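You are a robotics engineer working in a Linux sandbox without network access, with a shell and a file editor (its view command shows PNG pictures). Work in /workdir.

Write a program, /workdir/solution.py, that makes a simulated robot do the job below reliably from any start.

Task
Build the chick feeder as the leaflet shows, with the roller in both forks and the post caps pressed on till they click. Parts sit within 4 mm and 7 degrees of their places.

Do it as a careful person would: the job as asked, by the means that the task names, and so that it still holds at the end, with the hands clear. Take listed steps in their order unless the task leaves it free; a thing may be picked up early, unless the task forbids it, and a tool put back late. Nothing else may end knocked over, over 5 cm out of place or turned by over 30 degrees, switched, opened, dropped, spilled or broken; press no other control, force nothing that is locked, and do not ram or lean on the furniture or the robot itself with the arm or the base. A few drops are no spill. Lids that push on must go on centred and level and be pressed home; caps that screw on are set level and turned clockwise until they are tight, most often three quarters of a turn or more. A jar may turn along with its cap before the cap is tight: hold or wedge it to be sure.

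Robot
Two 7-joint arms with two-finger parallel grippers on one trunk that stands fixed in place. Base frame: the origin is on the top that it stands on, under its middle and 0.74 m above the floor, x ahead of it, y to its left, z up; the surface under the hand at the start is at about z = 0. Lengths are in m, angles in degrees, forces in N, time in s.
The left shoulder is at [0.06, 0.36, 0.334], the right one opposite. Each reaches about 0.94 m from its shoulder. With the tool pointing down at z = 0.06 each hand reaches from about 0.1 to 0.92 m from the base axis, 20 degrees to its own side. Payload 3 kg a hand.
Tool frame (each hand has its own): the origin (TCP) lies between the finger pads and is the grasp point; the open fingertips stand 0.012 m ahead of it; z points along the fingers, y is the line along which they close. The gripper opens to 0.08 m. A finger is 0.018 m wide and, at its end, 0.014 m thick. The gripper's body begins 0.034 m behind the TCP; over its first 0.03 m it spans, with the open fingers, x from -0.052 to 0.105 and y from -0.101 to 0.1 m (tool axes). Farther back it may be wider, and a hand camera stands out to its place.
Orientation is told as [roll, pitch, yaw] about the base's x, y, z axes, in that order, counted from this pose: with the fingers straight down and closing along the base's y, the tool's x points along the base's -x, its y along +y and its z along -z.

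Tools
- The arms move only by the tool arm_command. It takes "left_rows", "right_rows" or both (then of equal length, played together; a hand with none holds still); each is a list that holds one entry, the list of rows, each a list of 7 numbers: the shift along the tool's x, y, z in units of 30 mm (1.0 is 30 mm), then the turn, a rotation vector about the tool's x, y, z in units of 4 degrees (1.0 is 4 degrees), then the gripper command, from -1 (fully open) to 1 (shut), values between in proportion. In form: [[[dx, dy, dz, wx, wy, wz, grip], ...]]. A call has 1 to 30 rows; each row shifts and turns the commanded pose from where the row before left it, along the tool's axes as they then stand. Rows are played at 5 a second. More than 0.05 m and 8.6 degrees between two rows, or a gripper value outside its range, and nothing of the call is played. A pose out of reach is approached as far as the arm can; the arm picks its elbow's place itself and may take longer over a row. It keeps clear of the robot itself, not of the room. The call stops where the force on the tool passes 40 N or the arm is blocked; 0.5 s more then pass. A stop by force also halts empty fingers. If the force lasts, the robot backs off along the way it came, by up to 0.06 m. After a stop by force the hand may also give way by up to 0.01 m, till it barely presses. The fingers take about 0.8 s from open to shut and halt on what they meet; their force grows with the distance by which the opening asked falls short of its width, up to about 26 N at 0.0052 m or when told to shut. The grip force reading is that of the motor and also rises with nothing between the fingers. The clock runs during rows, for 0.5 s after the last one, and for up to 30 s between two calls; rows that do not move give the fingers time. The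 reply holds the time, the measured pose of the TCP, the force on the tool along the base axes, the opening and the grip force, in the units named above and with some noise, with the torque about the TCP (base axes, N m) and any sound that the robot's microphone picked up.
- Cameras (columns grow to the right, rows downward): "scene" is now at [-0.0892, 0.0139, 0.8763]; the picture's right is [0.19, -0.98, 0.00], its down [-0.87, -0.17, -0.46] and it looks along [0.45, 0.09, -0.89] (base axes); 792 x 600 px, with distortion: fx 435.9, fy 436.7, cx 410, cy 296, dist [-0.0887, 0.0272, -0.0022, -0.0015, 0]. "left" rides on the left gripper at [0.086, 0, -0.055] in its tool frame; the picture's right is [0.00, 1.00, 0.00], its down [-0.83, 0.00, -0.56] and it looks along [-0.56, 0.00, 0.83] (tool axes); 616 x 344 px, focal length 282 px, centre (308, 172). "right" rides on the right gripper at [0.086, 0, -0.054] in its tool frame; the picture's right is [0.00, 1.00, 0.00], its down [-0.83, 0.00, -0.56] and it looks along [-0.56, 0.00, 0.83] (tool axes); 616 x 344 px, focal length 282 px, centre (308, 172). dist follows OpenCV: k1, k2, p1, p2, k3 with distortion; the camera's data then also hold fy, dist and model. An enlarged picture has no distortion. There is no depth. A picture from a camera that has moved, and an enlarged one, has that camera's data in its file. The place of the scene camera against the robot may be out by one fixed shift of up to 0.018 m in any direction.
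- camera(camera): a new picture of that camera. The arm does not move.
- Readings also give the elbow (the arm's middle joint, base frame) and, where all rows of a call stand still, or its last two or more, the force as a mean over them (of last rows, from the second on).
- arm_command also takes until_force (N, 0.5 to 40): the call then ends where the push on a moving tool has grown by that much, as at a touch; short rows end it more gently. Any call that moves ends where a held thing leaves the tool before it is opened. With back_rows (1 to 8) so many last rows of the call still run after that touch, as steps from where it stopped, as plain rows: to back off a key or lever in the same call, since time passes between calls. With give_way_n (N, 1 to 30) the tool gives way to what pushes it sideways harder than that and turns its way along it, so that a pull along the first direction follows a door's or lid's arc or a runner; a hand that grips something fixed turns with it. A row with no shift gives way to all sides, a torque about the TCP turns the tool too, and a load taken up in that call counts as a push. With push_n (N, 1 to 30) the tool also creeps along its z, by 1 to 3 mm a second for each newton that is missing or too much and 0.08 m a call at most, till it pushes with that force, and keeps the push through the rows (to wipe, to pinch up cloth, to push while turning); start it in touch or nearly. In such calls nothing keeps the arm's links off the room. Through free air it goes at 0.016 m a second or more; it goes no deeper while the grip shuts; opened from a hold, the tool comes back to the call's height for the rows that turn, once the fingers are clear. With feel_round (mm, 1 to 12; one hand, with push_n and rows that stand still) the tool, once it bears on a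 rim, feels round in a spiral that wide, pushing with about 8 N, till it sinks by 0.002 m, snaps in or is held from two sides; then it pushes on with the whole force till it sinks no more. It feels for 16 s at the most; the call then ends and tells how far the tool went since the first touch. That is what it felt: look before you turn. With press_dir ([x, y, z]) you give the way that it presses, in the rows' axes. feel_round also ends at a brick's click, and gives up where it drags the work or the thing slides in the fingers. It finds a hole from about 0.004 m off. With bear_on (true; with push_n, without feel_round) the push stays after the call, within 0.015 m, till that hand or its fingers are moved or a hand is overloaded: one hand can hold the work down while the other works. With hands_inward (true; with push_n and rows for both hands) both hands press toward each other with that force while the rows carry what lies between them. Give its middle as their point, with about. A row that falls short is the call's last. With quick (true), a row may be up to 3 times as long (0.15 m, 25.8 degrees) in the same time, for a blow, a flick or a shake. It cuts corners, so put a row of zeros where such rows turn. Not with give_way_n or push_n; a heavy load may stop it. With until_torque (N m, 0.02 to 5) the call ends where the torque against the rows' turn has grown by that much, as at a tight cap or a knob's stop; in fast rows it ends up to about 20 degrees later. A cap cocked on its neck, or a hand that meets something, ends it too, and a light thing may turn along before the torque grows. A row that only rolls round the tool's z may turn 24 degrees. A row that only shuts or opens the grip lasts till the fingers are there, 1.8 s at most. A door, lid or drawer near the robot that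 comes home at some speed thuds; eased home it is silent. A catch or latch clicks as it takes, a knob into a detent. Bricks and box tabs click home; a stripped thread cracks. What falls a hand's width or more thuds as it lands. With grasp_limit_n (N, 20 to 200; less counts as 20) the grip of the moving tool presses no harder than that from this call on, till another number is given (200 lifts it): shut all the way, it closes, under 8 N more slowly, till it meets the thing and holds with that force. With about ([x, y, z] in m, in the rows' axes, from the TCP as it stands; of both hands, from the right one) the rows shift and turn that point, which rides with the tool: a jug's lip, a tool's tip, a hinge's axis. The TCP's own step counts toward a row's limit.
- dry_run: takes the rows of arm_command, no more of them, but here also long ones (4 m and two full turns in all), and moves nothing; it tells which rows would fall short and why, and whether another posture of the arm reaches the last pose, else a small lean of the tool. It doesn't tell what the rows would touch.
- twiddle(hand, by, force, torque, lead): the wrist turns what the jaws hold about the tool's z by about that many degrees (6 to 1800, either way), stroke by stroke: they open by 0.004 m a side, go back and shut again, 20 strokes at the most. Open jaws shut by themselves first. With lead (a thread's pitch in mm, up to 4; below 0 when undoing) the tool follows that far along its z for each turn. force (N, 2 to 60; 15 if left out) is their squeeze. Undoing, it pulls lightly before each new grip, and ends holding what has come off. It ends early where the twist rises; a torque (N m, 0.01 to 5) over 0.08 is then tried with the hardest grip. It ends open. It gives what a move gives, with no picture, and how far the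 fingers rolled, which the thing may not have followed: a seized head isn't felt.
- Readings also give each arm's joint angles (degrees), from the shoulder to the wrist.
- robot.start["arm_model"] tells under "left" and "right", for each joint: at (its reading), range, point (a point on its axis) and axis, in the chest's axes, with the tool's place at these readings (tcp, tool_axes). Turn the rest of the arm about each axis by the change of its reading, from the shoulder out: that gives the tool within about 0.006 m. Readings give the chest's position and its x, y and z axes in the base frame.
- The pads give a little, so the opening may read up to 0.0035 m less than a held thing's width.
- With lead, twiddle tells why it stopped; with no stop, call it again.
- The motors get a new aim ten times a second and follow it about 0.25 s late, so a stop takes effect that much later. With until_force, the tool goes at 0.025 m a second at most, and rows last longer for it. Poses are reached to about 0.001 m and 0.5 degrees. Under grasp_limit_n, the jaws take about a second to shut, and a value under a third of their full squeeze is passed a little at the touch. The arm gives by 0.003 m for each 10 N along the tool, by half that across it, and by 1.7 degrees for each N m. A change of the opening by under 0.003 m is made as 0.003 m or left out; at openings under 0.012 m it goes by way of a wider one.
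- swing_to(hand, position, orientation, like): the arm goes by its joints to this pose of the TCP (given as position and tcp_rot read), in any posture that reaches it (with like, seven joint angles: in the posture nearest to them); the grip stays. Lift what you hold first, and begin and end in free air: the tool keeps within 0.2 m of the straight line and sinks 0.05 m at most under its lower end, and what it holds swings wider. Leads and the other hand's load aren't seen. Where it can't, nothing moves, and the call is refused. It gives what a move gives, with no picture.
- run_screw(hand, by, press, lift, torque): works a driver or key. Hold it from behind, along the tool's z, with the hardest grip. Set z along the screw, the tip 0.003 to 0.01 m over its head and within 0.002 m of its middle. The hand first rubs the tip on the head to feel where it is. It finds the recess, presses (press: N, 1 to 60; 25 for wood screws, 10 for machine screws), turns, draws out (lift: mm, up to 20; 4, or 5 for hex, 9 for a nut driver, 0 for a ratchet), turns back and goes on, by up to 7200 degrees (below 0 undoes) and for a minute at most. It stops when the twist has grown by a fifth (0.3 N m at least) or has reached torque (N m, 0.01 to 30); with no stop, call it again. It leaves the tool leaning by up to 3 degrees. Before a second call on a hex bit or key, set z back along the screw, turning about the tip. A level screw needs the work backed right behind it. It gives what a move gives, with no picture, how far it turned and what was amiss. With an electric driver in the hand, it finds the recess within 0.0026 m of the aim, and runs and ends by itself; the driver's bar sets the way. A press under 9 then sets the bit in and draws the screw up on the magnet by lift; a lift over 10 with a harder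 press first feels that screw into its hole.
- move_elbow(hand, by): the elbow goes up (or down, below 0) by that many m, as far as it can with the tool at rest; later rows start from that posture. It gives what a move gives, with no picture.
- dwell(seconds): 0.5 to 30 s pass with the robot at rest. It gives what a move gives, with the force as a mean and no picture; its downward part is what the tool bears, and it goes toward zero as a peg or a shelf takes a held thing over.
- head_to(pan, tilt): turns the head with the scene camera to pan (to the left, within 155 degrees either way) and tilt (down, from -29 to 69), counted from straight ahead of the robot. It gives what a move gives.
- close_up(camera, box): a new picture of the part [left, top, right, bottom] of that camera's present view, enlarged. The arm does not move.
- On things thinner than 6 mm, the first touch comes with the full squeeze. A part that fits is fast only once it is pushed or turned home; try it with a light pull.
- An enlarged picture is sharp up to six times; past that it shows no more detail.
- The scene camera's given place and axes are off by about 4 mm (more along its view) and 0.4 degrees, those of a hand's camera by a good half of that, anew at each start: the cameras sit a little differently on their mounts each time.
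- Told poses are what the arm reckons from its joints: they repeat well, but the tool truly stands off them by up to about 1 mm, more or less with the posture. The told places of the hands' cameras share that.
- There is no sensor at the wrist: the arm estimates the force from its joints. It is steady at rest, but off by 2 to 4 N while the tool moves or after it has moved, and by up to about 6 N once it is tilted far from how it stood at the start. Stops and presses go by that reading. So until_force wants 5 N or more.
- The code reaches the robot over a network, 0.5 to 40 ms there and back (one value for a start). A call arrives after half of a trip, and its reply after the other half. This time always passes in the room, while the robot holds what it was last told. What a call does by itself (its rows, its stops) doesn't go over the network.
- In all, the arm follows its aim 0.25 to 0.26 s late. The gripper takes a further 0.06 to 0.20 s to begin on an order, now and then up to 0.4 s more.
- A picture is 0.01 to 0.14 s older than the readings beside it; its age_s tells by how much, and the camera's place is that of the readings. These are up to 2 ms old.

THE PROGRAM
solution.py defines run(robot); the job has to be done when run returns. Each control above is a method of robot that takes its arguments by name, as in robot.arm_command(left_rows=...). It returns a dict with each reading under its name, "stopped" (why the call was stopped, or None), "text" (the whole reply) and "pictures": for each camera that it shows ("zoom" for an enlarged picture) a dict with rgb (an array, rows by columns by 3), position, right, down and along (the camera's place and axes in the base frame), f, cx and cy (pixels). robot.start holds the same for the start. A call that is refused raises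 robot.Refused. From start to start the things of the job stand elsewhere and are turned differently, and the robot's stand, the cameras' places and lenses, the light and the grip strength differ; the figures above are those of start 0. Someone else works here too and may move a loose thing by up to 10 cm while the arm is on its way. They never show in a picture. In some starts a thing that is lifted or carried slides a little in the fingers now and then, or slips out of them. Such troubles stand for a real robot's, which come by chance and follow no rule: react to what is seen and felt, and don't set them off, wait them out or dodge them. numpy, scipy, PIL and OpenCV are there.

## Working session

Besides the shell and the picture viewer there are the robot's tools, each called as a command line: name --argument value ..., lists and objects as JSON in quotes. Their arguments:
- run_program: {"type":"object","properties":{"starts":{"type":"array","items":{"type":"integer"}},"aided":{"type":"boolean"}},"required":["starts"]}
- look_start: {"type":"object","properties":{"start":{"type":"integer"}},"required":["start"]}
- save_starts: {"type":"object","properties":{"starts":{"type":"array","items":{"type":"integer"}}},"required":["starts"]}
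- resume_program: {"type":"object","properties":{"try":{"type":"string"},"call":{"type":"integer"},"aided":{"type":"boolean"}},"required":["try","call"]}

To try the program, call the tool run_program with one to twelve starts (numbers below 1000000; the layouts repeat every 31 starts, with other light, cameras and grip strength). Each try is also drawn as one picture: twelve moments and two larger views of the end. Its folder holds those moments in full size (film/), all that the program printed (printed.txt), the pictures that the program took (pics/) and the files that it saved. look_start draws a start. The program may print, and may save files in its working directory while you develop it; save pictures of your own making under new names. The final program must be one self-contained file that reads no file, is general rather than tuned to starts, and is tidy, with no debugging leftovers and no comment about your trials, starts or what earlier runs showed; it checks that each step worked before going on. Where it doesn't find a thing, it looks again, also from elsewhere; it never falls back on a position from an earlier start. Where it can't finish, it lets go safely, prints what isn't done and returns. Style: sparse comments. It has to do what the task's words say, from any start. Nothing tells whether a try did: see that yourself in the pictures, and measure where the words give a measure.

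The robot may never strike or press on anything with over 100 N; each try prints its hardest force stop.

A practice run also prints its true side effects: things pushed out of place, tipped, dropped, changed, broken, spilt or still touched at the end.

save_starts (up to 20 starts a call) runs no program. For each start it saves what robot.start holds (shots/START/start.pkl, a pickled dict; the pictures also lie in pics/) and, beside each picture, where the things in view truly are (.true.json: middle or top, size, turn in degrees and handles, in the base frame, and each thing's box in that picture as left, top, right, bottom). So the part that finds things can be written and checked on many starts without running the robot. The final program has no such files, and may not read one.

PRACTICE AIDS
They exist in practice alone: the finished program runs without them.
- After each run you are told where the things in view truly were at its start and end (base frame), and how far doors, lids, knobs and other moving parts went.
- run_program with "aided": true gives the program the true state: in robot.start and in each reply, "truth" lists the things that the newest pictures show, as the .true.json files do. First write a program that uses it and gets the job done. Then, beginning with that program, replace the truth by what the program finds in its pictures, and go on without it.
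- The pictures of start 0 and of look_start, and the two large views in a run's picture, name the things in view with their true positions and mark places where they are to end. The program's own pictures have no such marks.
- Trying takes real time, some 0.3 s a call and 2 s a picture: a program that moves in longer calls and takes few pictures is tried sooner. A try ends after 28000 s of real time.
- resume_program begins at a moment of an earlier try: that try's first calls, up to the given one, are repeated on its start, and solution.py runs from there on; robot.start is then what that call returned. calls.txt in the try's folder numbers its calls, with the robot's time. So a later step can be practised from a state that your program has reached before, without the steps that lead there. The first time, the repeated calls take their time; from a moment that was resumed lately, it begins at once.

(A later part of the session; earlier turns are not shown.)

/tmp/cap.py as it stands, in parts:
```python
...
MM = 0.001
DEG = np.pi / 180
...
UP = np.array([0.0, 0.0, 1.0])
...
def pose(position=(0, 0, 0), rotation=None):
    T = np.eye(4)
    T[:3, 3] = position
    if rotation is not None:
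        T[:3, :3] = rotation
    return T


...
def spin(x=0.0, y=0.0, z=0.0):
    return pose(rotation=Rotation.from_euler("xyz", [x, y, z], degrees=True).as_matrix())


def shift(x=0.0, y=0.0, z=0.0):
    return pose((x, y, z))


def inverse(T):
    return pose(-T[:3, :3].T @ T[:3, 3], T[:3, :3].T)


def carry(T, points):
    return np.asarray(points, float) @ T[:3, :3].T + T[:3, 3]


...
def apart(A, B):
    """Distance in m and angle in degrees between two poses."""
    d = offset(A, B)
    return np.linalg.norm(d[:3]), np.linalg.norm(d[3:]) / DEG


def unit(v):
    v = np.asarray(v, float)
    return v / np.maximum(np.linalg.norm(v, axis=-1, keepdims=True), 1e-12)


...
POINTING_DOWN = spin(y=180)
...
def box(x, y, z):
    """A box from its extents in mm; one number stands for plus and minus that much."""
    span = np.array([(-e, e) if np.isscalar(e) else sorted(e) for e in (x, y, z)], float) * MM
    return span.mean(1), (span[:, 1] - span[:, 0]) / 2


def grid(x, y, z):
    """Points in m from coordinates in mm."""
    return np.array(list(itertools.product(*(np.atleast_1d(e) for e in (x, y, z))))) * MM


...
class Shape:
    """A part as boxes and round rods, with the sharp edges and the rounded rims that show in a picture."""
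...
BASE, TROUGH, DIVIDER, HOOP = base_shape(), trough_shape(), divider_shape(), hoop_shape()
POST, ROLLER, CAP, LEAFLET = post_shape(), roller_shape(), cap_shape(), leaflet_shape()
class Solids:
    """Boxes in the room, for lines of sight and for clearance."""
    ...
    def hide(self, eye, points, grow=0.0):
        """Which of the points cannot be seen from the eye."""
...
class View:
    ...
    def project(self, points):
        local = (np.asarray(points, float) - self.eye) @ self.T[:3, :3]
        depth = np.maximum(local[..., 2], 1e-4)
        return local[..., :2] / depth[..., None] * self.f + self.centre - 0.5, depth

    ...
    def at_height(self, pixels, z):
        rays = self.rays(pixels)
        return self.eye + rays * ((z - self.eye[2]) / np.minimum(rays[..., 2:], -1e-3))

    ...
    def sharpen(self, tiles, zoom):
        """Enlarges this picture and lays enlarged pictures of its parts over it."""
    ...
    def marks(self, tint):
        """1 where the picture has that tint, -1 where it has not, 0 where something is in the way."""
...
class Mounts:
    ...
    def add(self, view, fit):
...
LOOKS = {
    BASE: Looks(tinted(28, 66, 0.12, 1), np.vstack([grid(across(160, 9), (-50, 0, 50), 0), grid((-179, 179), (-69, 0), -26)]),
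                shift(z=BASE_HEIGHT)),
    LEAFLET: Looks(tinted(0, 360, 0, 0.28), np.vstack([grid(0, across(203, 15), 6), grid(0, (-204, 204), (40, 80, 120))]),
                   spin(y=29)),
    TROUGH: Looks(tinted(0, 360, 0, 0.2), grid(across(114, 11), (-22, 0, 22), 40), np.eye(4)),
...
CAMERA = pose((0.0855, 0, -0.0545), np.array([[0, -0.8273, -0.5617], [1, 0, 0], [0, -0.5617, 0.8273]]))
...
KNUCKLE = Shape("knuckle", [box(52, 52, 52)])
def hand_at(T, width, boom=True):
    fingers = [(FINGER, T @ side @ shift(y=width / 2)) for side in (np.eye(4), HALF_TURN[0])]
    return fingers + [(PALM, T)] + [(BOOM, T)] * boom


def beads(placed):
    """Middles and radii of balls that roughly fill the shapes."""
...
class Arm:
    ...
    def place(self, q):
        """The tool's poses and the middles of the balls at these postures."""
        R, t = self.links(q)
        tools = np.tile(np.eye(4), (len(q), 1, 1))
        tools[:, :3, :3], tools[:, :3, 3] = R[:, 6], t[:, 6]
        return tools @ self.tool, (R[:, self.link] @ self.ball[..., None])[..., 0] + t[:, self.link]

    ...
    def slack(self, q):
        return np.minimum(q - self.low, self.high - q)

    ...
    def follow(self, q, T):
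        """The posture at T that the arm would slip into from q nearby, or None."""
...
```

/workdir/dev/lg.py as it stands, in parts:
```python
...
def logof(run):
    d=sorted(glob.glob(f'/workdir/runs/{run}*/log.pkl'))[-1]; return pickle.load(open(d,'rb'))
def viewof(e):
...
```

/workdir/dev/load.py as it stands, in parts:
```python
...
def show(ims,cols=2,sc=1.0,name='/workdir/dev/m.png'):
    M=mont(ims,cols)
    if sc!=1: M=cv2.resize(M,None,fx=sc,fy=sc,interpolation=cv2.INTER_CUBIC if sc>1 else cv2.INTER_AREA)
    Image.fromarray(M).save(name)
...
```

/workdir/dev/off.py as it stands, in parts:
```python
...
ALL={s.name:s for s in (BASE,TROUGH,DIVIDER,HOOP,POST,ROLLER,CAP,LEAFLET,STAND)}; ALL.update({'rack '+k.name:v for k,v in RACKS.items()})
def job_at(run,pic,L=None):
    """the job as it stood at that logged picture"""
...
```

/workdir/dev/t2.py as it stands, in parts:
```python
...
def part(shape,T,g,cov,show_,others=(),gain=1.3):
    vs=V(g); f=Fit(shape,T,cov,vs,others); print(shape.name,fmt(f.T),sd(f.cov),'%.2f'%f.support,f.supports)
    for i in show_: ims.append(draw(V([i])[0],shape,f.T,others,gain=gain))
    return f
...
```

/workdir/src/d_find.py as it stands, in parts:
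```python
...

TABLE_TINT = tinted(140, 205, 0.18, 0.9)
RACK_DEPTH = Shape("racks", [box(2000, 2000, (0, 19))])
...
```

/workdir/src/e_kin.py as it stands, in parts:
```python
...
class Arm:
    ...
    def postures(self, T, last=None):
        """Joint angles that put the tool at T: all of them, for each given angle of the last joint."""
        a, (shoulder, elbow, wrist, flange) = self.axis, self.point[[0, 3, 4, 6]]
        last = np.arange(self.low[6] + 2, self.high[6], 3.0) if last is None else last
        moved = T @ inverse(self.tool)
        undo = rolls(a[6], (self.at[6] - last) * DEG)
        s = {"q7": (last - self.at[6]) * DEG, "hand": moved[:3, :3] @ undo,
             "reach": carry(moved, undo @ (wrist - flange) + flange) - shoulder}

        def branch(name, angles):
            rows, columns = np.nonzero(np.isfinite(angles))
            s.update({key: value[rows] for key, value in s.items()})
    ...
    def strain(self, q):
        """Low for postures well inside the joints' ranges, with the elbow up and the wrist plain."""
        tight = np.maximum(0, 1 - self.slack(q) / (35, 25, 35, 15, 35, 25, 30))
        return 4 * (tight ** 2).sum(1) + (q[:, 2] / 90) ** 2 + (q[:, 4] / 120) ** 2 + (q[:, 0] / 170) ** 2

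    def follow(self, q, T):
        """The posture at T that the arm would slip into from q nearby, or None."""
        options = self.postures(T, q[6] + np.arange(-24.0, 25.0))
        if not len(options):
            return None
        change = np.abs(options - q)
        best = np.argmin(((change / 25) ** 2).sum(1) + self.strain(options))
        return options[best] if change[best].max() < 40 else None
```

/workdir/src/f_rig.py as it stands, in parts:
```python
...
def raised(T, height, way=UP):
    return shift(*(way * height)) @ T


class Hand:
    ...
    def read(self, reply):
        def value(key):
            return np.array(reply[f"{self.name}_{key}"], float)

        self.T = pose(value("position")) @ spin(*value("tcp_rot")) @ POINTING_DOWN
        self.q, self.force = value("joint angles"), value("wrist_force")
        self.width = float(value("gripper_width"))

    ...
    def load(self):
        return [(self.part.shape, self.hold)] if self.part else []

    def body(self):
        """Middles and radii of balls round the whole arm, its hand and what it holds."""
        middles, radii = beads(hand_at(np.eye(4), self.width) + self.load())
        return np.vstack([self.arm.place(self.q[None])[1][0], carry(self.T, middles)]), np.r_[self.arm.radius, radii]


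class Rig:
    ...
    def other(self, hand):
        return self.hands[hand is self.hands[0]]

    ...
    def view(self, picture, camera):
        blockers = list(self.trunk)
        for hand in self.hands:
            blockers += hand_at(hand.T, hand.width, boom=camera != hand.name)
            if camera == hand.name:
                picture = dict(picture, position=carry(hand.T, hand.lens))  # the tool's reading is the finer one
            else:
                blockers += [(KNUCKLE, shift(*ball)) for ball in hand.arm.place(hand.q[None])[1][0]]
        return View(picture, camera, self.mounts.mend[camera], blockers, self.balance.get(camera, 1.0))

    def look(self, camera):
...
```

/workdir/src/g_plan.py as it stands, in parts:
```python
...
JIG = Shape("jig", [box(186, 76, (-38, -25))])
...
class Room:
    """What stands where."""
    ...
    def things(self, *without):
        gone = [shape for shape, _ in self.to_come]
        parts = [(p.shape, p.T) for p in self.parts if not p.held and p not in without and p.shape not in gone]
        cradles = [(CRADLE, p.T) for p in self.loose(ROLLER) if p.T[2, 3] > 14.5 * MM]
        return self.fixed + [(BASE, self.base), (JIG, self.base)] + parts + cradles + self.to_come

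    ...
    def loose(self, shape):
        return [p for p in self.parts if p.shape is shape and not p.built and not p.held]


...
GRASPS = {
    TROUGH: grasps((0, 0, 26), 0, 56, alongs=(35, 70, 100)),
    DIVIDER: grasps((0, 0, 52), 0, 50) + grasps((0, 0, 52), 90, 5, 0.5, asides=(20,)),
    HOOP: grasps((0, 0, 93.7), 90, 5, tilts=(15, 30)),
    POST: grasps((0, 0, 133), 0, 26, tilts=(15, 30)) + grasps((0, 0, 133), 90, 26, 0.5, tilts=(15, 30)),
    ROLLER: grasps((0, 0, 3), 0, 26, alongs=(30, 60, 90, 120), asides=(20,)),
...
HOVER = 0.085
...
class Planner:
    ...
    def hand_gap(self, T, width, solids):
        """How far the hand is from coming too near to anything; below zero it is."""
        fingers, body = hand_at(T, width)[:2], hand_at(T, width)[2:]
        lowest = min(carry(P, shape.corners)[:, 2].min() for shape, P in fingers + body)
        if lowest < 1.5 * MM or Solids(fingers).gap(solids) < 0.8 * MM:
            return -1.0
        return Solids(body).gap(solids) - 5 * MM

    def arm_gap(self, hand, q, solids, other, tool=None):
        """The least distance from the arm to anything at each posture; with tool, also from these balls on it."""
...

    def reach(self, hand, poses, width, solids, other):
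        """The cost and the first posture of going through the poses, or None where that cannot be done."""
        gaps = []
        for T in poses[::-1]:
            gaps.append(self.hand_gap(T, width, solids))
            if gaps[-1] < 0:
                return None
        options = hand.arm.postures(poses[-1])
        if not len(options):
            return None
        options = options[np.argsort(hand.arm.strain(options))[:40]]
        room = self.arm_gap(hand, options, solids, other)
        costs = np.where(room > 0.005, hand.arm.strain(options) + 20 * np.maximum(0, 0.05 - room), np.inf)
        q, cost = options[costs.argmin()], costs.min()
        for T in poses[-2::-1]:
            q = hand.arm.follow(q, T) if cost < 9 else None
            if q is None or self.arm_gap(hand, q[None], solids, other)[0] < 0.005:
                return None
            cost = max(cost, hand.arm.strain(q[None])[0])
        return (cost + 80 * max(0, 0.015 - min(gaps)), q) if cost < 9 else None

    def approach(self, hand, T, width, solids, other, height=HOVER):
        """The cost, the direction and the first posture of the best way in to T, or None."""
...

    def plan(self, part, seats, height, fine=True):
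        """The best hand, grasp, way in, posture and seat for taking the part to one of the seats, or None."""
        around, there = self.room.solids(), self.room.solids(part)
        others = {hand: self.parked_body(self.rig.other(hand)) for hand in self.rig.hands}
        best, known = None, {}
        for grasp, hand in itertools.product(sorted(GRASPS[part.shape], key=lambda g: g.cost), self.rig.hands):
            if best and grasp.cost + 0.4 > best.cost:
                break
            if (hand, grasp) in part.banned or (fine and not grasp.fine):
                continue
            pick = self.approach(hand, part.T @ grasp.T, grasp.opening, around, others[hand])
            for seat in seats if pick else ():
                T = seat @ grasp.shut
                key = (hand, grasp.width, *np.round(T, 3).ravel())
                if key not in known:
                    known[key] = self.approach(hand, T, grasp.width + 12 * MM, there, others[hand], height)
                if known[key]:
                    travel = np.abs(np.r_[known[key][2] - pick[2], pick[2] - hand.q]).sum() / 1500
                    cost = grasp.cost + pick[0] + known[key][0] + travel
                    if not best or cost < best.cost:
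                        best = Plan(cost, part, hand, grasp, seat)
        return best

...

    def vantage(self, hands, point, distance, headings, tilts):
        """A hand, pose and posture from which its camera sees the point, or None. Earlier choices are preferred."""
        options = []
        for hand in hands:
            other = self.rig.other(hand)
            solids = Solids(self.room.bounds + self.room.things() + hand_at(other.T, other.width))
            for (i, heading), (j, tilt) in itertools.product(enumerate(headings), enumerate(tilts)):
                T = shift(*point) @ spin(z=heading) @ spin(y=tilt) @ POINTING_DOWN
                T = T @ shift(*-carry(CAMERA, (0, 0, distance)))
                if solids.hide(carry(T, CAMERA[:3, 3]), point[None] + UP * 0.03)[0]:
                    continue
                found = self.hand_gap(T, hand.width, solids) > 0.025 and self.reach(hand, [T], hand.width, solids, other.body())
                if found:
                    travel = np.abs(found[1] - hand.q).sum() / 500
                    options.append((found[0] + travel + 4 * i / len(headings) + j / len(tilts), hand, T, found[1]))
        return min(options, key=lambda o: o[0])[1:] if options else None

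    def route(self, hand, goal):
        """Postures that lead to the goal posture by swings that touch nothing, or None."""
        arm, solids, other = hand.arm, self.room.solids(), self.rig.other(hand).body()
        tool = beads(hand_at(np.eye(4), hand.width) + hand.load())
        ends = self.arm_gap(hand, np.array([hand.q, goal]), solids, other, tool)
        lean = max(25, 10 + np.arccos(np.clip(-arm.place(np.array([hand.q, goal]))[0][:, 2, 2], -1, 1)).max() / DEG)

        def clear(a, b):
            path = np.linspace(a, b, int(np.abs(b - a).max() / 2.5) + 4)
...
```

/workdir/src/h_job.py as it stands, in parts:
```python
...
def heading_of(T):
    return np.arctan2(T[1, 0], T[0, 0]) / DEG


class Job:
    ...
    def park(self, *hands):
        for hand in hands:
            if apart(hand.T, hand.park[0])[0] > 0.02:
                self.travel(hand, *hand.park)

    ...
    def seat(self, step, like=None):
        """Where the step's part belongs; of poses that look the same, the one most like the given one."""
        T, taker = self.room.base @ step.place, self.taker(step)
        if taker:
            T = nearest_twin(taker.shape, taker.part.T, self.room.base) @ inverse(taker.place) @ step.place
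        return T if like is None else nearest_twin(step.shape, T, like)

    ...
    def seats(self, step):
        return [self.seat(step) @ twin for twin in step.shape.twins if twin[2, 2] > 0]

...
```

View /workdir/dev/m.png

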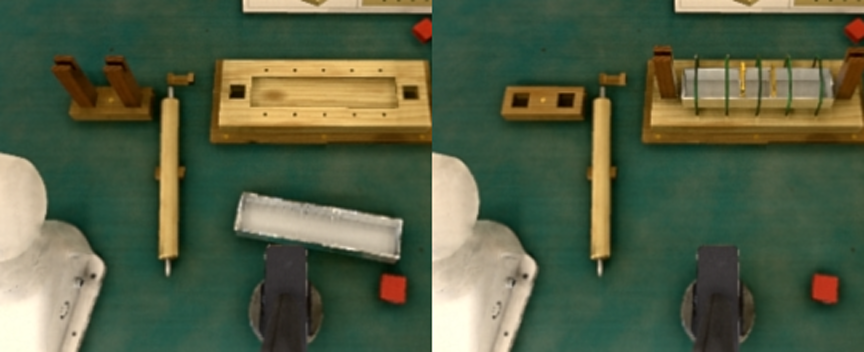

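```bash
cd /workdir; cp -r src src_024; python3 - <<'E'
import re
p='src/g_plan.py'; s=open(p).read()
a=s.index('    def vantage(self'); b=s.index('    def route(self')
s=s[:a]+'''    def vantages(self, hands, points, distance, headings, slant):
        """Hands, poses and postures from which a camera sees the points, from about that far and that way."""
        miss = np.random.default_rng(0).normal(size=(1200, 6)) * np.linspace(0, 1.5, 1200)[:, None]
        heading = np.resize(headings, len(miss)) + 20 * miss[:, 0]
        sights = Rotation.from_euler("yz", np.column_stack([12 * miss[:, 1] - slant, heading]), degrees=True).apply(-UP)
        eyes = points.mean(0) - sights * distance * np.exp(0.2 * miss[:, 2:3])
        turns = np.column_stack([15 * miss[:, 3], 20 * miss[:, 4] + 0.7 * (34 - slant), heading + 40 * miss[:, 5]])
        options = []
        for eye, angles, cost in zip(eyes, turns, (miss ** 2) @ (1, 1, 1, 0.4, 0.2, 0.2)):
            T = shift(*eye) @ spin(*angles) @ POINTING_DOWN @ shift(*-CAMERA[:3, 3])
            seen = carry(inverse(T @ CAMERA), points)
            flat = seen[:, :2] / np.maximum(seen[:, 2:], MM)
            if (np.abs(flat) < (0.95, 0.55)).all():
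                options.append((cost + 6 * (flat.mean(0) ** 2).sum(), eye, T))
        options.sort(key=lambda option: option[0])
        rooms = {hand: Solids(self.room.bounds + self.room.things() + self.rig.other(hand).blocks()) for hand in hands}
        others, found = {hand: self.rig.other(hand).body() for hand in hands}, []
        for (cost, eye, T), hand in itertools.product(options, hands):
            while found and found[0][0] < cost + 1.5:
                yield found.pop(0)[1:]
            hidden = rooms[hand].hide(eye, points) | Solids(hand_at(T, hand.width, boom=False)).hide(eye, points)
            if hidden.mean() < 0.45 and self.hand_gap(T, hand.width, rooms[hand]) > 0.015:
                reached = self.reach(hand, [T], hand.width, rooms[hand], others[hand])
                if reached:
                    cost += 4 * hidden.mean() + reached[0] + np.abs(reached[1] - hand.q).sum() / 500
                    found = sorted(found + [(cost, hand, T, reached[1])], key=lambda option: option[0])
        yield from (option[1:] for option in found)

'''+s[b:]
open(p,'w').write(s)
p='src/f_rig.py'; s=open(p).read()
s=s.replace('''    def body(self):''','''    def blocks(self):
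        """The hand and the arm as boxes that block a view."""
        return hand_at(self.T, self.width) + [(KNUCKLE, shift(*ball)) for ball in self.arm.place(self.q[None])[1][0]]

    def body(self):''')
s=s.replace('''            blockers += hand_at(hand.T, hand.width, boom=camera != hand.name)
            if camera == hand.name:
                picture = dict(picture, position=carry(hand.T, hand.lens))  # the tool's reading is the finer one
            else:
                blockers += [(KNUCKLE, shift(*ball)) for ball in hand.arm.place(hand.q[None])[1][0]]
''','''            if camera == hand.name:
                blockers += hand_at(hand.T, hand.width, boom=False)
                picture = dict(picture, position=carry(hand.T, hand.lens))  # the tool's reading is the finer one
            else:
                blockers += hand.blocks()
''')
open(p,'w').write(s)
E
cd dev; cat > t20.py <<'E'
from off import *
import time
for run,pic in (('024_start10',98),('024_start8',106),('024_start5',98)):
    j=job_at(run,pic); hand=next(h for h in j.rig.hands if h.part); o=j.rig.other(hand)
    step=min((s for s in j.steps if s.shape is HOOP),key=lambda s:apart(j.seat(s),hand.T@hand.hold)[0])
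    print(run,hand.name,fmt(hand.T),hand.q)
    side = heading_of(hand.T) + 90
    pts=carry(hand.T@hand.hold,grid(0,(-41,41),(0,25,50,70))); t=time.time()
    for h,T,q in itertools.islice(j.planner.vantages([o],pts,0.25,[side,side+180],55),4):
        eye=carry(T,CAMERA[:3,3]); d=pts.mean(0)-eye
        print(fmt(T),q.round(),'d %.2f slant %.0f head %.0f'%(np.linalg.norm(d),np.arccos(-unit(d)[2])/DEG,np.arctan2(d[1],d[0])/DEG),j.planner.route(o,q) is not None,'%.1f'%(time.time()-t))
print(j.rig.hands[0].arm.low,j.rig.hands[0].arm.high,j.rig.hands[0].park[1], j.rig.hands[1].park[1])
E
python3 t20.py
```

```text
024_start10 left [384.6 137.3 135.9] [-178.7    0.4  179.4] [ 13.9  -3.5  21.2 158.1   5.   24.1  29.9]
[427.56 -31.36 236.08] [161.7   43.23 -72.25] [   7.    7.   21.  129.   46.   68. -114.] d 0.30 slant 63 head 109 True 0.4
[400.8  -26.98 163.31] [ 174.65   36.   -114.96] [-36.  23.  64. 156. -38. -13.  -6.] d 0.27 slant 73 head 85 True 0.5
[436.19 -58.8  191.42] [ 174.54   35.   -122.37] [-55.  23.  78. 155. -38.  -6.  -3.] d 0.30 slant 69 head 90 True 0.6
[485.84   2.69 271.18] [172.11  27.32 -96.52] [ 43.   2.  -8. 129.  39.  43. -78.] d 0.32 slant 52 head 112 True 0.6
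024_start8 left [385.2 136.8 136.1] [-179.     1.3  179.1] [ 14.4  -3.6  20.7 158.5   3.5  23.2  31. ]
[426.64 -31.73 236.41] [161.7   43.23 -72.55] [   8.    7.   20.  129.   46.   68. -114.] d 0.30 slant 63 head 109 True 0.4
[399.9  -27.2  163.64] [ 174.65   36.   -115.26] [-36.  22.  64. 156. -37. -13.  -6.] d 0.27 slant 73 head 85 True 0.5
[435.12 -59.21 191.75] [ 174.54   35.   -122.67] [-55.  22.  79. 156. -37.  -6.  -3.] d 0.30 slant 69 head 90 True 0.5
[490.49  -2.49 200.33] [-168.84   12.78  -69.6 ] [ 25.   8.  15. 135.  16.  23. -84.] d 0.31 slant 60 head 119 True 0.5
024_start5 left [335.1 -10.1 138.7] [ 180.    -1.  -179.5] [ 38.4   6.   14.5 144.6  -1.4  30.1  54.5]
[ 380.63 -178.33  236.44] [161.7   43.23 -71.15] [   7.   -7.    5.  145.   39.   76. -126.] d 0.30 slant 63 head 110 True 0.5
[ 389.78 -205.6   191.78] [ 174.54   35.   -121.27] [   6.  -22.   19.  167.   81.   31. -108.] d 0.30 slant 69 head 91 True 0.5
[ 355.51 -231.54  285.09] [175.98   8.22 -74.57] [ 16. -36.   3. 159.  12.  61. -93.] d 0.40 slant 52 head 99 True 0.6
[ 353.78 -174.45  163.67] [ 174.65   36.   -113.86] [ -73.   23.   72.  157. -121.  -16.   51.] d 0.27 slant 73 head 86 True 0.6
[-164.  -99. -164.    6. -164.  -33. -209.] [164.  99. 164. 174. 164. 179. 119.] [  0.004 -25.25   -0.012 104.583  -0.002 100.674   0.   ] [  0.011 -25.244  -0.008 104.576  -0.003 100.666   0.   ]
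```

```bash
cd /workdir; python3 - <<'E'
p='src/g_plan.py'; s=open(p).read()
a=s.index('    def route(self')
s=s[:a]+'''    def routes(self, hand, goal):
        """Lists of postures that lead to the goal posture by swings that touch nothing, plain ones first."""
        arm, solids, other = hand.arm, self.room.solids(), self.rig.other(hand).body()
        tool, ends = beads(hand_at(np.eye(4), hand.width) + hand.load()), np.array([hand.q, goal])
        gaps, poses = self.arm_gap(hand, ends, solids, other, tool), arm.place(ends)[0]
        lean = max(30, 10 + np.arccos(np.clip(-poses[:, 2, 2], -1, 1)).max() / DEG) if hand.part else 80

        def clear(a, b):
            path = np.linspace(a, b, int(np.abs(b - a).max() / 2.5) + 4)
            for some in (path[::-5], path):
                tools = arm.place(some)[0]
                away = np.linalg.norm(tools[:, None, :3, 3] - poses[:, :3, 3], axis=2)
                need = np.minimum(0.03, (gaps - 3 * MM + 0.08 * away).min(1))
                if (tools[:, 2, 2] > -np.cos(lean * DEG)).any() or (self.arm_gap(hand, some, solids, other, tool) < need).any():
                    return False
            return True

        def exits(q):
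            found = [q]
            for way in (UP, unit((1, 0, 1)), unit((1, np.sign(arm.point[0, 1]), 1))):
                rung, T = q, arm.place(q[None])[0][0]
                for _ in range(6 if way is UP else 3):
                    T = raised(T, 0.06, way)
                    rung = arm.follow(rung, T) if T[2, 3] < 0.56 else None
                    if rung is None or not clear(q, rung):
                        break
                    found.append(rung)
            return found

        def shortened(path):
            reached = next(i for i in range(len(path) - 1, 0, -1) if i == 1 or clear(path[0], path[i]))
            return [path[reached]] + (shortened(path[reached:]) if reached < len(path) - 1 else [])

        if clear(hand.q, goal):
            yield [goal]
        outs, ins = exits(hand.q), exits(goal)
        for i, j in sorted(itertools.product(range(len(outs)), range(len(ins))), key=lambda p: (sum(p), max(p)))[1:60]:
            if clear(outs[i], ins[j]):
                yield [outs[i]] * (i > 0) + [ins[j]] * (j > 0) + [goal]
        trees = [[[end[0]]] + [[end[0], q] for q in end[1:]] for end in (outs, ins)]  # each branch from its root on
        noise, weights = np.random.default_rng(0), np.array([1, 1, 0.8, 0.8, 0.4, 0.4, 0.2])
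        for turn_of in range(1200):
            grown, met = trees[turn_of % 2], trees[1 - turn_of % 2]
            aim = noise.normal(grown[noise.integers(len(grown))][-1] + noise.random() * (ends[1 - turn_of % 2] - ends[turn_of % 2]) / 2,
                               noise.uniform(4, 20) / weights ** 0.5)
            branch = min(grown, key=lambda b: np.linalg.norm((b[-1] - aim) * weights))
            if arm.slack(aim).min() > 4 and clear(branch[-1], aim):
                grown.append(branch + [aim])
                nearest = min(met, key=lambda b: np.linalg.norm((b[-1] - aim) * weights))
                if clear(aim, nearest[-1]):
                    yield shortened((grown[-1] + nearest[::-1])[::1 - 2 * (turn_of % 2)])
'''
open(p,'w').write(s)
E
cd dev; cat > t22.py <<'E'
from off import *
import time
for run,pic,shape,xy in (('024_start7',133,ROLLER,(341,386)),('024_start3',227,CAP,(33,-156)),('024_start4',161,CAP,(263,-481)),('024_start9',187,CAP,(245,-429)),('024_start6',50,CAP,(89,-563))):
    j=job_at(run,pic-1); part=min(j.room.loose(shape),key=lambda p:np.linalg.norm(p.T[:2,3]-np.array(xy)*MM))
    part.T=pose((*part.T[:2,3],0))@spin(z=heading_of(part.T))@LOOKS[shape].rests[0]
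    step=next(s for s in j.steps if s.shape is shape and not s.part); t=time.time()
    for k in range(2):
        pl=j.planner.plan(part,j.seats(step),step.entry+0.04)
        if not pl: print(run,'no plan'); break
        part.banned.add((pl.hand,pl.grasp)); h=pl.hand
        _,way,q=j.planner.approach(h,part.T@pl.grasp.T,pl.grasp.opening,j.room.solids(),j.rig.other(h).body()); h.width=pl.grasp.opening
        t=time.time(); r=next(j.planner.routes(h,q),None)
        print(run,h.name,'%.1f'%pl.cost,q.round(),r and [np.round(h.arm.place(v[None])[0][0][:3,3],2).tolist() for v in r],'%.1f'%(time.time()-t))
E
python3 t22.py
```

```text
024_start7 right 2.9 [ 69.  61.   6.  57. -23.  59. -97.] [[0.41, 0.05, 0.34], [0.25, 0.22, 0.22], [0.34, 0.39, 0.1]] 0.5
024_start7 right 3.8 [  66.   63.   10.   54.  -10.   64. -105.] [[0.55, 0.14, 0.29], [0.31, 0.39, 0.16], [0.31, 0.39, 0.1]] 0.3
024_start3 left 2.7 [  57.   21.   29.  140.  -42.    9. -153.] [[0.07, -0.12, 0.14], [0.03, -0.16, 0.1]] 0.0
024_start3 left 3.9 [  42.   25.   43.  140.  -42.   12. -177.] [[0.29, 0.06, 0.32], [0.03, -0.16, 0.1]] 0.4
024_start4 right 4.8 [-25. -10.  -4. 172.  -9.  33.  -9.] [[0.29, -0.49, 0.1]] 0.0
024_start4 right 5.0 [  31.   14.  -73.  157. -144.  -23.   26.] [[0.26, -0.48, 0.1]] 0.0
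024_start9 left 4.2 [ 54.  61.  30.  68. -21.  46. -39.] [[0.29, -0.38, 0.13], [0.26, -0.41, 0.1]] 0.1
024_start9 left 5.1 [ 53.  60.  31.  71. -28.  42. -14.] [[0.26, -0.41, 0.1]] 0.0
024_start6 right 7.0 [-46.   5.  -7. 163. 143. -22. -31.] [[0.09, -0.56, 0.1]] 0.0
024_start6 right 7.5 [ -73.   10.  -31.  157. -147.  -29.   11.] [[0.52, -0.56, 0.51], [0.09, -0.56, 0.1]] 0.1
```

```bash
cd /workdir/dev; sed -n '/#127 t=220/,/REVIEWED/p' ../runs/024_start6/log.txt | cut -c1-170; cat > t23.py <<'E'
from off import *
L=logof('024_start6'); k=max(i for i,e in enumerate(L) if e['tag']=='pick divider' and e['call']<150)
j=job_at('024_start6',k,L); part=min(j.room.loose(DIVIDER),key=lambda p:p.T[1,3]); h=j.rig.hands[1]
step=j.steps[1]; j.steps[0].part=[p for p in j.room.parts if p.built][0]
g=[g for g in GRASPS[DIVIDER] if abs(g.cost-0.5-(15/14)**2)<0.01]
part.held=True
for gr in g:
  for seat in j.seats(step):
    for dz in (0,-.001,.001):
      T=raised(seat@gr.shut,dz); S=j.room.solids()
      print(fmt(gr.shut@POINTING_DOWN),round(heading_of(seat)),dz,'%.4f'%j.planner.hand_gap(T,0.017,S), (lambda f:f and (round(f[0],1),f[2].round()))(j.planner.approach(h,T,0.017,S,j.rig.hands[0].body(),step.entry+.04)))
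E
python3 t23.py | grep -v None | head; python3 t23.py | grep -c None
```

```text
#127 t=220 PICK divider right cost 5.0 tool [0.0 0.0 53.9][0.0 15.0 -90.0] part [279.4 -498.0 3.8][-0.0 -0.0 90.1]
  sight pic 60 0.88 0.87 [0.37 -1.42 -0.20][-0.04 0.03 0.15] err[-0.2 0.6 -0.4] tilt 0
  sight pic 61 0.65 0.75 [0.85 -0.14 -1.87][0.00 -0.01 -0.02] err[0.7 0.4 -2.3] tilt 0
  sight pic 62 0.74 0.73 [0.00 -0.13 -0.02][0.04 -0.11 -0.01] err[0.6 0.3 -2.3] tilt 0
  #138 t=240 arm_c r {'until_force': 7} [280.5 -499.7 54.9] F [0.2, -1.1, 0.5] w 0.0231  
  sight pic 63 0.86 0.77 [-0.01 -0.00 0.21][0.07 -0.06 0.09] err[0.6 0.2 -2.1] tilt 0
  held [4.6] hold vs nominal [0.09 -0.00 -0.09][0.23 -0.16 -0.09]
  !! Trouble the divider cannot be brought to its place
  !! Trouble the divider cannot be brought to its place
  #148 t=258 arm_c r {'until_force': 6} [550.2 -599.6 54.6] F [1.5, -2.7, 0.5] w 0.0046  
  REVIEWED t=263 pic 71 [('divider', '[550 -600 1]'), ('divider', '[279 -448 4]'), ('post', '[374 105 3]'), ('post', '[374 180 3]'), ('roller', '[340 35 15]'), ('cap', '[
[ 0.    0.   53.92] [  0. -15.  90.] 90 0 0.0381 (np.float64(0.0), array([  11.,   -9.,    9.,  155.,    8.,   49., -167.]))
[ 0.    0.   53.92] [  0. -15.  90.] 90 -0.001 0.0371 (np.float64(0.0), array([  11.,   -9.,    9.,  155.,    8.,   49., -167.]))
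[ 0.    0.   53.92] [  0. -15.  90.] 90 0.001 0.0391 (np.float64(0.0), array([  11.,   -9.,    9.,  155.,    8.,   49., -167.]))
[ 0.    0.   53.92] [  0. -15.  90.] -90 0.001 0.0391 (np.float64(5.8), array([ -24.,    3.,   56.,  144.,  154.,  -24., -126.]))
[ 0.    0.   53.92] [-0. 15. 90.] 90 0 0.0381 (np.float64(6.1), array([  2.,   2.,  29., 143., 158., -24.,  50.]))
[ 0.    0.   53.92] [-0. 15. 90.] 90 -0.001 0.0371 (np.float64(6.1), array([  5.,   2.,  26., 143., 158., -23.,  50.]))
[ 0.    0.   53.92] [-0. 15. 90.] 90 0.001 0.0391 (np.float64(2.3), array([  55.,  -22.,  -45.,  169.,  -58.,   22., -116.]))
[ 0.    0.   53.92] [-0. 15. 90.] -90 0 0.0381 (np.float64(0.0), array([ 11.,  -9.,   9., 155.,   8.,  49.,  13.]))
[ 0.    0.   53.92] [-0. 15. 90.] -90 -0.001 0.0371 (np.float64(0.0), array([ 11.,  -9.,   9., 155.,   8.,  49.,  13.]))
[ 0.    0.   53.92] [-0. 15. 90.] -90 0.001 0.0391 (np.float64(0.0), array([ 11.,  -9.,   9., 155.,   8.,  49.,  13.]))
4
```

```bash
cd /workdir; python3 - <<'E'
p='src/e_kin.py'; s=open(p).read()
s=s.replace("np.arange(self.low[6] + 2, self.high[6], 3.0) if last is None","np.arange(self.low[6] + 2, self.high[6], 1.0) if last is None")
s=s.replace("self.postures(T, q[6] + np.arange(-24.0, 25.0))","self.postures(T, q[6] + 30 * np.linspace(-1, 1, 121) ** 3 + np.linspace(-6, 6, 121))")
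open(p,'w').write(s)
p='src/g_plan.py'; s=open(p).read()
a=s.index('    def reach(self'); b=s.index('    def plan(self')
s=s[:a]+'''    def reach(self, hand, poses, width, solids, other, give=0.0):
        """The cost and the first posture of going through the poses, or None. Give narrows the margins."""
        gaps, arm, most = [], hand.arm, 9 + give / MM
        for T in poses[::-1]:
            gaps.append(self.hand_gap(T, width, solids))
            if gaps[-1] < -give:
                return None
        options = arm.postures(poses[-1])
        if not len(options):
            return None
        options = options[np.argsort(arm.strain(options))]
        options = options[np.sort(np.unique(np.rint(options[:, :6] / 10), axis=0, return_index=True)[1])[:40]]
        room = self.arm_gap(hand, options, solids, other)
        costs = np.where(room > 5 * MM - give, arm.strain(options) + 20 * np.maximum(0, 0.05 - room), np.inf)
        for _ in range(3):
            q, cost = options[costs.argmin()], costs.min()
            costs[np.abs(options - q).max(1) < 25] = np.inf
            for T in poses[-2::-1]:
                q = arm.follow(q, T) if cost < most else None
                if q is None or self.arm_gap(hand, q[None], solids, other)[0] < 5 * MM - give:
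                    break
                cost = max(cost, arm.strain(q[None])[0])
            else:
                if cost < most:
                    return cost + 80 * max(0, 0.015 - min(gaps)), q
        return None

    def approach(self, hand, T, width, solids, other, height=HOVER, give=0.0):
        """The cost, the direction and the first posture of the best way in to T, or None."""
        leaning = T[2, 2] > -0.99 and height == HOVER
        for way in [UP] + [-T[:3, 2], unit(-T[:3, 2] * (2, 2, 1))] * bool(leaning):
            found = self.reach(hand, [raised(T, h, way) for h in np.linspace(height, 0, 4)], width, solids, other, give)
            if found:
                return found[0], way, found[1]
        return None

'''+s[b:]
open(p,'w').write(s)
E
cd dev; time python3 t23.py | cut -c1-120; cat t14.py
```

```text
[ 0.    0.   53.92] [  0. -15.  90.] 90 0 0.0381 (np.float64(0.0), array([  12.,   -9.,    7.,  155.,    8.,   49., -167
[ 0.    0.   53.92] [  0. -15.  90.] 90 -0.001 0.0371 (np.float64(0.0), array([  13.,   -9.,    7.,  155.,    8.,   49.,
[ 0.    0.   53.92] [  0. -15.  90.] 90 0.001 0.0391 (np.float64(0.0), array([  12.,   -9.,    7.,  155.,    8.,   49., 
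[ 0.    0.   53.92] [  0. -15.  90.] -90 0 0.0381 (np.float64(5.9), array([ -12.,    3.,   43.,  143.,  156.,  -24., -12
[ 0.    0.   53.92] [  0. -15.  90.] -90 -0.001 0.0371 (np.float64(5.7), array([ -13.,    3.,   45.,  144.,  155.,  -24.
[ 0.    0.   53.92] [  0. -15.  90.] -90 0.001 0.0391 (np.float64(6.0), array([ -12.,    2.,   43.,  143.,  156.,  -24.,
[ 0.    0.   53.92] [-0. 15. 90.] 90 0 0.0381 (np.float64(6.1), array([  4.,   2.,  27., 143., 158., -24.,  50.]))
[ 0.    0.   53.92] [-0. 15. 90.] 90 -0.001 0.0371 (np.float64(3.2), array([  24.,  -18.,   -7.,  172.,  -31.,   13., -1
[ 0.    0.   53.92] [-0. 15. 90.] 90 0.001 0.0391 (np.float64(2.4), array([  55.,  -22.,  -44.,  169.,  -57.,   22., -11
[ 0.    0.   53.92] [-0. 15. 90.] -90 0 0.0381 (np.float64(0.0), array([ 11.,  -9.,   8., 155.,   8.,  49.,  13.]))
[ 0.    0.   53.92] [-0. 15. 90.] -90 -0.001 0.0371 (np.float64(0.0), array([ 11.,  -9.,   8., 155.,   8.,  49.,  13.]))
[ 0.    0.   53.92] [-0. 15. 90.] -90 0.001 0.0391 (np.float64(0.0), array([ 12.,  -9.,   7., 155.,   8.,  49.,  13.]))
[ 0.    0.   53.92] [  0. -15. -90.] 90 0 0.0381 (np.float64(5.9), array([ -12.,    3.,   43.,  143.,  156.,  -24., -128
[ 0.    0.   53.92] [  0. -15. -90.] 90 -0.001 0.0371 (np.float64(5.7), array([ -13.,    3.,   45.,  144.,  155.,  -24.,
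[ 0.    0.   53.92] [  0. -15. -90.] 90 0.001 0.0391 (np.float64(6.0), array([ -12.,    2.,   43.,  143.,  156.,  -24., 
[ 0.    0.   53.92] [  0. -15. -90.] -90 0 0.0381 (np.float64(0.0), array([  12.,   -9.,    7.,  155.,    8.,   49., -16
[ 0.    0.   53.92] [  0. -15. -90.] -90 -0.001 0.0371 (np.float64(0.0), array([  13.,   -9.,    7.,  155.,    8.,   49.
[ 0.    0.   53.92] [  0. -15. -90.] -90 0.001 0.0391 (np.float64(0.0), array([  12.,   -9.,    7.,  155.,    8.,   49.,
[ 0.    0.   53.92] [  0.  15. -90.] 90 0 0.0381 (np.float64(0.0), array([ 11.,  -9.,   8., 155.,   8.,  49.,  13.]))
[ 0.    0.   53.92] [  0.  15. -90.] 90 -0.001 0.0371 (np.float64(0.0), array([ 11.,  -9.,   8., 155.,   8.,  49.,  13.]
[ 0.    0.   53.92] [  0.  15. -90.] 90 0.001 0.0391 (np.float64(0.0), array([ 12.,  -9.,   7., 155.,   8.,  49.,  13.])
[ 0.    0.   53.92] [  0.  15. -90.] -90 0 0.0381 (np.float64(6.1), array([  4.,   2.,  27., 143., 158., -24.,  50.]))
[ 0.    0.   53.92] [  0.  15. -90.] -90 -0.001 0.0371 (np.float64(3.2), array([  24.,  -18.,   -7.,  172.,  -31.,   13.
[ 0.    0.   53.92] [  0.  15. -90.] -90 0.001 0.0391 (np.float64(2.4), array([  55.,  -22.,  -44.,  169.,  -57.,   22.,
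from truth import *
import sys,time
class Fake:
    def __init__(s,st): s.start=st
def world(s):
    rig=Rig(Fake(start(s))); th=things(s)+things(s+31 if s+31<40 else s); 
    th=list({(x['name'],tuple(x['centre'])):x for x in th}.values())
    P=placed(th); B=[T for sh,T in P if sh is BASE][0]
    room=Room(rig.trunk,np.array([-0.085,B[1,3]-0.645]),np.array([0.81,B[1,3]+0.645]))
    room.base=B
    for x in th:
        if x['name']=='leaflet' and abs(x['centre'][1]-B[1,3])<0.5:
            G=pose((*x['centre'][:2],0))@spin(z=x['yaw']+90)@shift(-0.0945); room.fixed+=[(LEAFLET,G@spin(y=29)),(STAND,G)]
    fixed={HOOP:[pose((B[0,3]+0.03,B[1,3]-0.24-0.044*k,0.004))@spin(z=90) for k in range(5)],DIVIDER:[pose((B[0,3]-0.105,B[1,3]-y,0.004))@spin(z=90) for y in (.24,.29)],POST:[pose((B[0,3]-0.01,B[1,3]+y,0.003))@spin(z=90) for y in (.315,.39)]}
    P=[(sh,T) for sh,T in P if sh not in fixed and sh is not BASE]+[(sh,T) for sh in fixed for T in fixed[sh]]
    for sh,T in P:
        room.parts.append(Part(sh,T))
        if sh in RACKS and (sh is not ROLLER or T[2,3]>0.015): room.fixed.append((RACKS[sh],raised(T,-T[2,3])))
    pl=Planner(rig,room)
    for h in rig.hands:
        h.T,h.q=h.park
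    return rig,room,pl,B
STEPS=[(TROUGH,(0,0,-7),7)]+[(DIVIDER,(x,0,-4),37) for x in DIVIDER_AT]+[(HOOP,(x,0,-22),22) for x in HOOP_AT]+[(POST,(x,0,-24),24) for x in POST_AT]+[(ROLLER,(0,0,98),36)]+[(CAP,(x,0,111),10) for x in POST_AT]
def desc(pl):
    g=pl.grasp; tilt=np.arccos(-g.T[2,2])/DEG; off=np.hypot(*g.shut[:2,3])*1000; rough=apart(g.T,g.shut)
    return '%s%s%.1f%s%s%s'%(pl.part.shape.name[0],pl.hand.name[0].upper(),pl.cost,'/%.0f'%tilt if tilt>1 else '','+%.0f'%off if off>1 else '','~%.0f,%.0f'%(rough[0]*1000,rough[1]) if max(rough)>1e-3 else '')
if __name__=='__main__':
  for s in map(int,sys.argv[1:]):
    rig,room,pl,B=world(s); out=[]; t=time.time()
    for k,(sh,at,entry) in enumerate(STEPS):
        seat=B@shift(*np.array(at)*MM); c=room.loose(sh)
        if not c: out.append(sh.name[0]+'?'); continue
        seats=[seat@w for w in sh.twins if w[2,2]>0]
        c=sorted(c,key=lambda p:np.linalg.norm(p.middle-seat[:3,3]))[:2]
        ok=[x for x in [pl.plan(p,seats,entry*MM+0.04) for p in c] if x]
        best=min(ok,key=lambda x:x.cost) if ok else None; p=best.part if ok else c[0]
        if sh in (TROUGH,ROLLER,CAP,DIVIDER) and (not best or best.cost>3): out.append(desc(best) if best else sh.name+'!')
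        if sh in (TROUGH,ROLLER,CAP) and (not best or best.cost>4):
            spots=pl.free_spots(p,seats,entry*MM+0.04); f=pl.plan(p,spots,HOVER,fine=False); out.append('[late %s]'%(desc(f) if f else None))
            built=[x for x in room.parts if x.built and x.shape is not TROUGH]
            for x in built: x.held=True
            f=pl.plan(p,spots,HOVER,fine=False); out.append('[early %s %s]'%(desc(f) if f else None,f and fmt(f.seat)))
            for x in built: x.held=False
        p.T=seat; p.built=True
    print(s,' '.join(out),'%.0fs'%(time.time()-t),flush=True)
real	0m1.473s
user	0m1.485s
sys	0m0.152s
```

```bash
cd /workdir; cat >> src/d_find.py <<'E'


def fixtures(view, things, allowed):
    """Low boxes over the brown blocks on the table that are none of the known things."""
    view = copy.copy(view)
    view.blockers = view.blockers + things
    brown = cv2.morphologyEx(np.uint8(view.marks(FIXTURE_TINT) > 0), cv2.MORPH_OPEN, np.ones((5, 5)))
    count, labels = cv2.connectedComponents(brown)
    found = []
    for label in range(1, count):
        spots = view.at_height(np.argwhere(labels == label)[:, ::-1], 0.015)
        (x, y), (length, width), angle = cv2.minAreaRect(np.float32(spots[:, :2] / MM))
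        if allowed(spots).all() and length * width > 60 and len(spots) > 60:
            found.append((Shape("fixture", [box(length / 2 + 2, width / 2 + 2, (0, 19))]), shift(x * MM, y * MM) @ spin(z=angle)))
    return found
E
sed -i 's/^TABLE_TINT = tinted(140, 205, 0.18, 0.9)/&\nFIXTURE_TINT = tinted(15, 60, 0.4, 1)/' src/d_find.py
cd dev; cat > t24.py <<'E'
from off import *
ims=[]
for s in (3,8,6,7):
    run='024_start%d/'%s; L=logof(run[:-1]+'/../'+run[:-1]) if False else pickle.load(open('/workdir/runs/%slog.pkl'%run,'rb'))
    v=viewof(L[0]); tiles=[viewof(e) for e in L[1:7]]; v.sharpen(tiles,2.5); st=pickle.load(open(sorted(glob.glob('/workdir/runs/%sstate_*.pkl'%run),key=lambda f:int(f.split('_')[-1][:-4]))[0],'rb'))
    v.balance=st['balance']['scene']; v.T=v.told@st['mounts']['mend']['scene']
    th=[(ALL[n],T) for n,T in st['fixed']]+[(ALL[p['shape']],p['T']) for p in st['parts']]+[(BASE,st['base']),(JIG,st['base'])]
    r=Room([],st['low'],st['high']); F=fixtures(v,th,r.on_table); im=v.rgb.copy()
    for sh,T in F:
        cv2.polylines(im,[cv2.convexHull(v.project(carry(T,sh.corners))[0].astype(np.int32))],True,(255,0,255),2)
    print(s,len(F)); ims.append(im[520:1150,300:1700])
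show(ims,2,0.45)
E
python3 t24.py
```

```text
3 5
8 4
6 5
7 2
```

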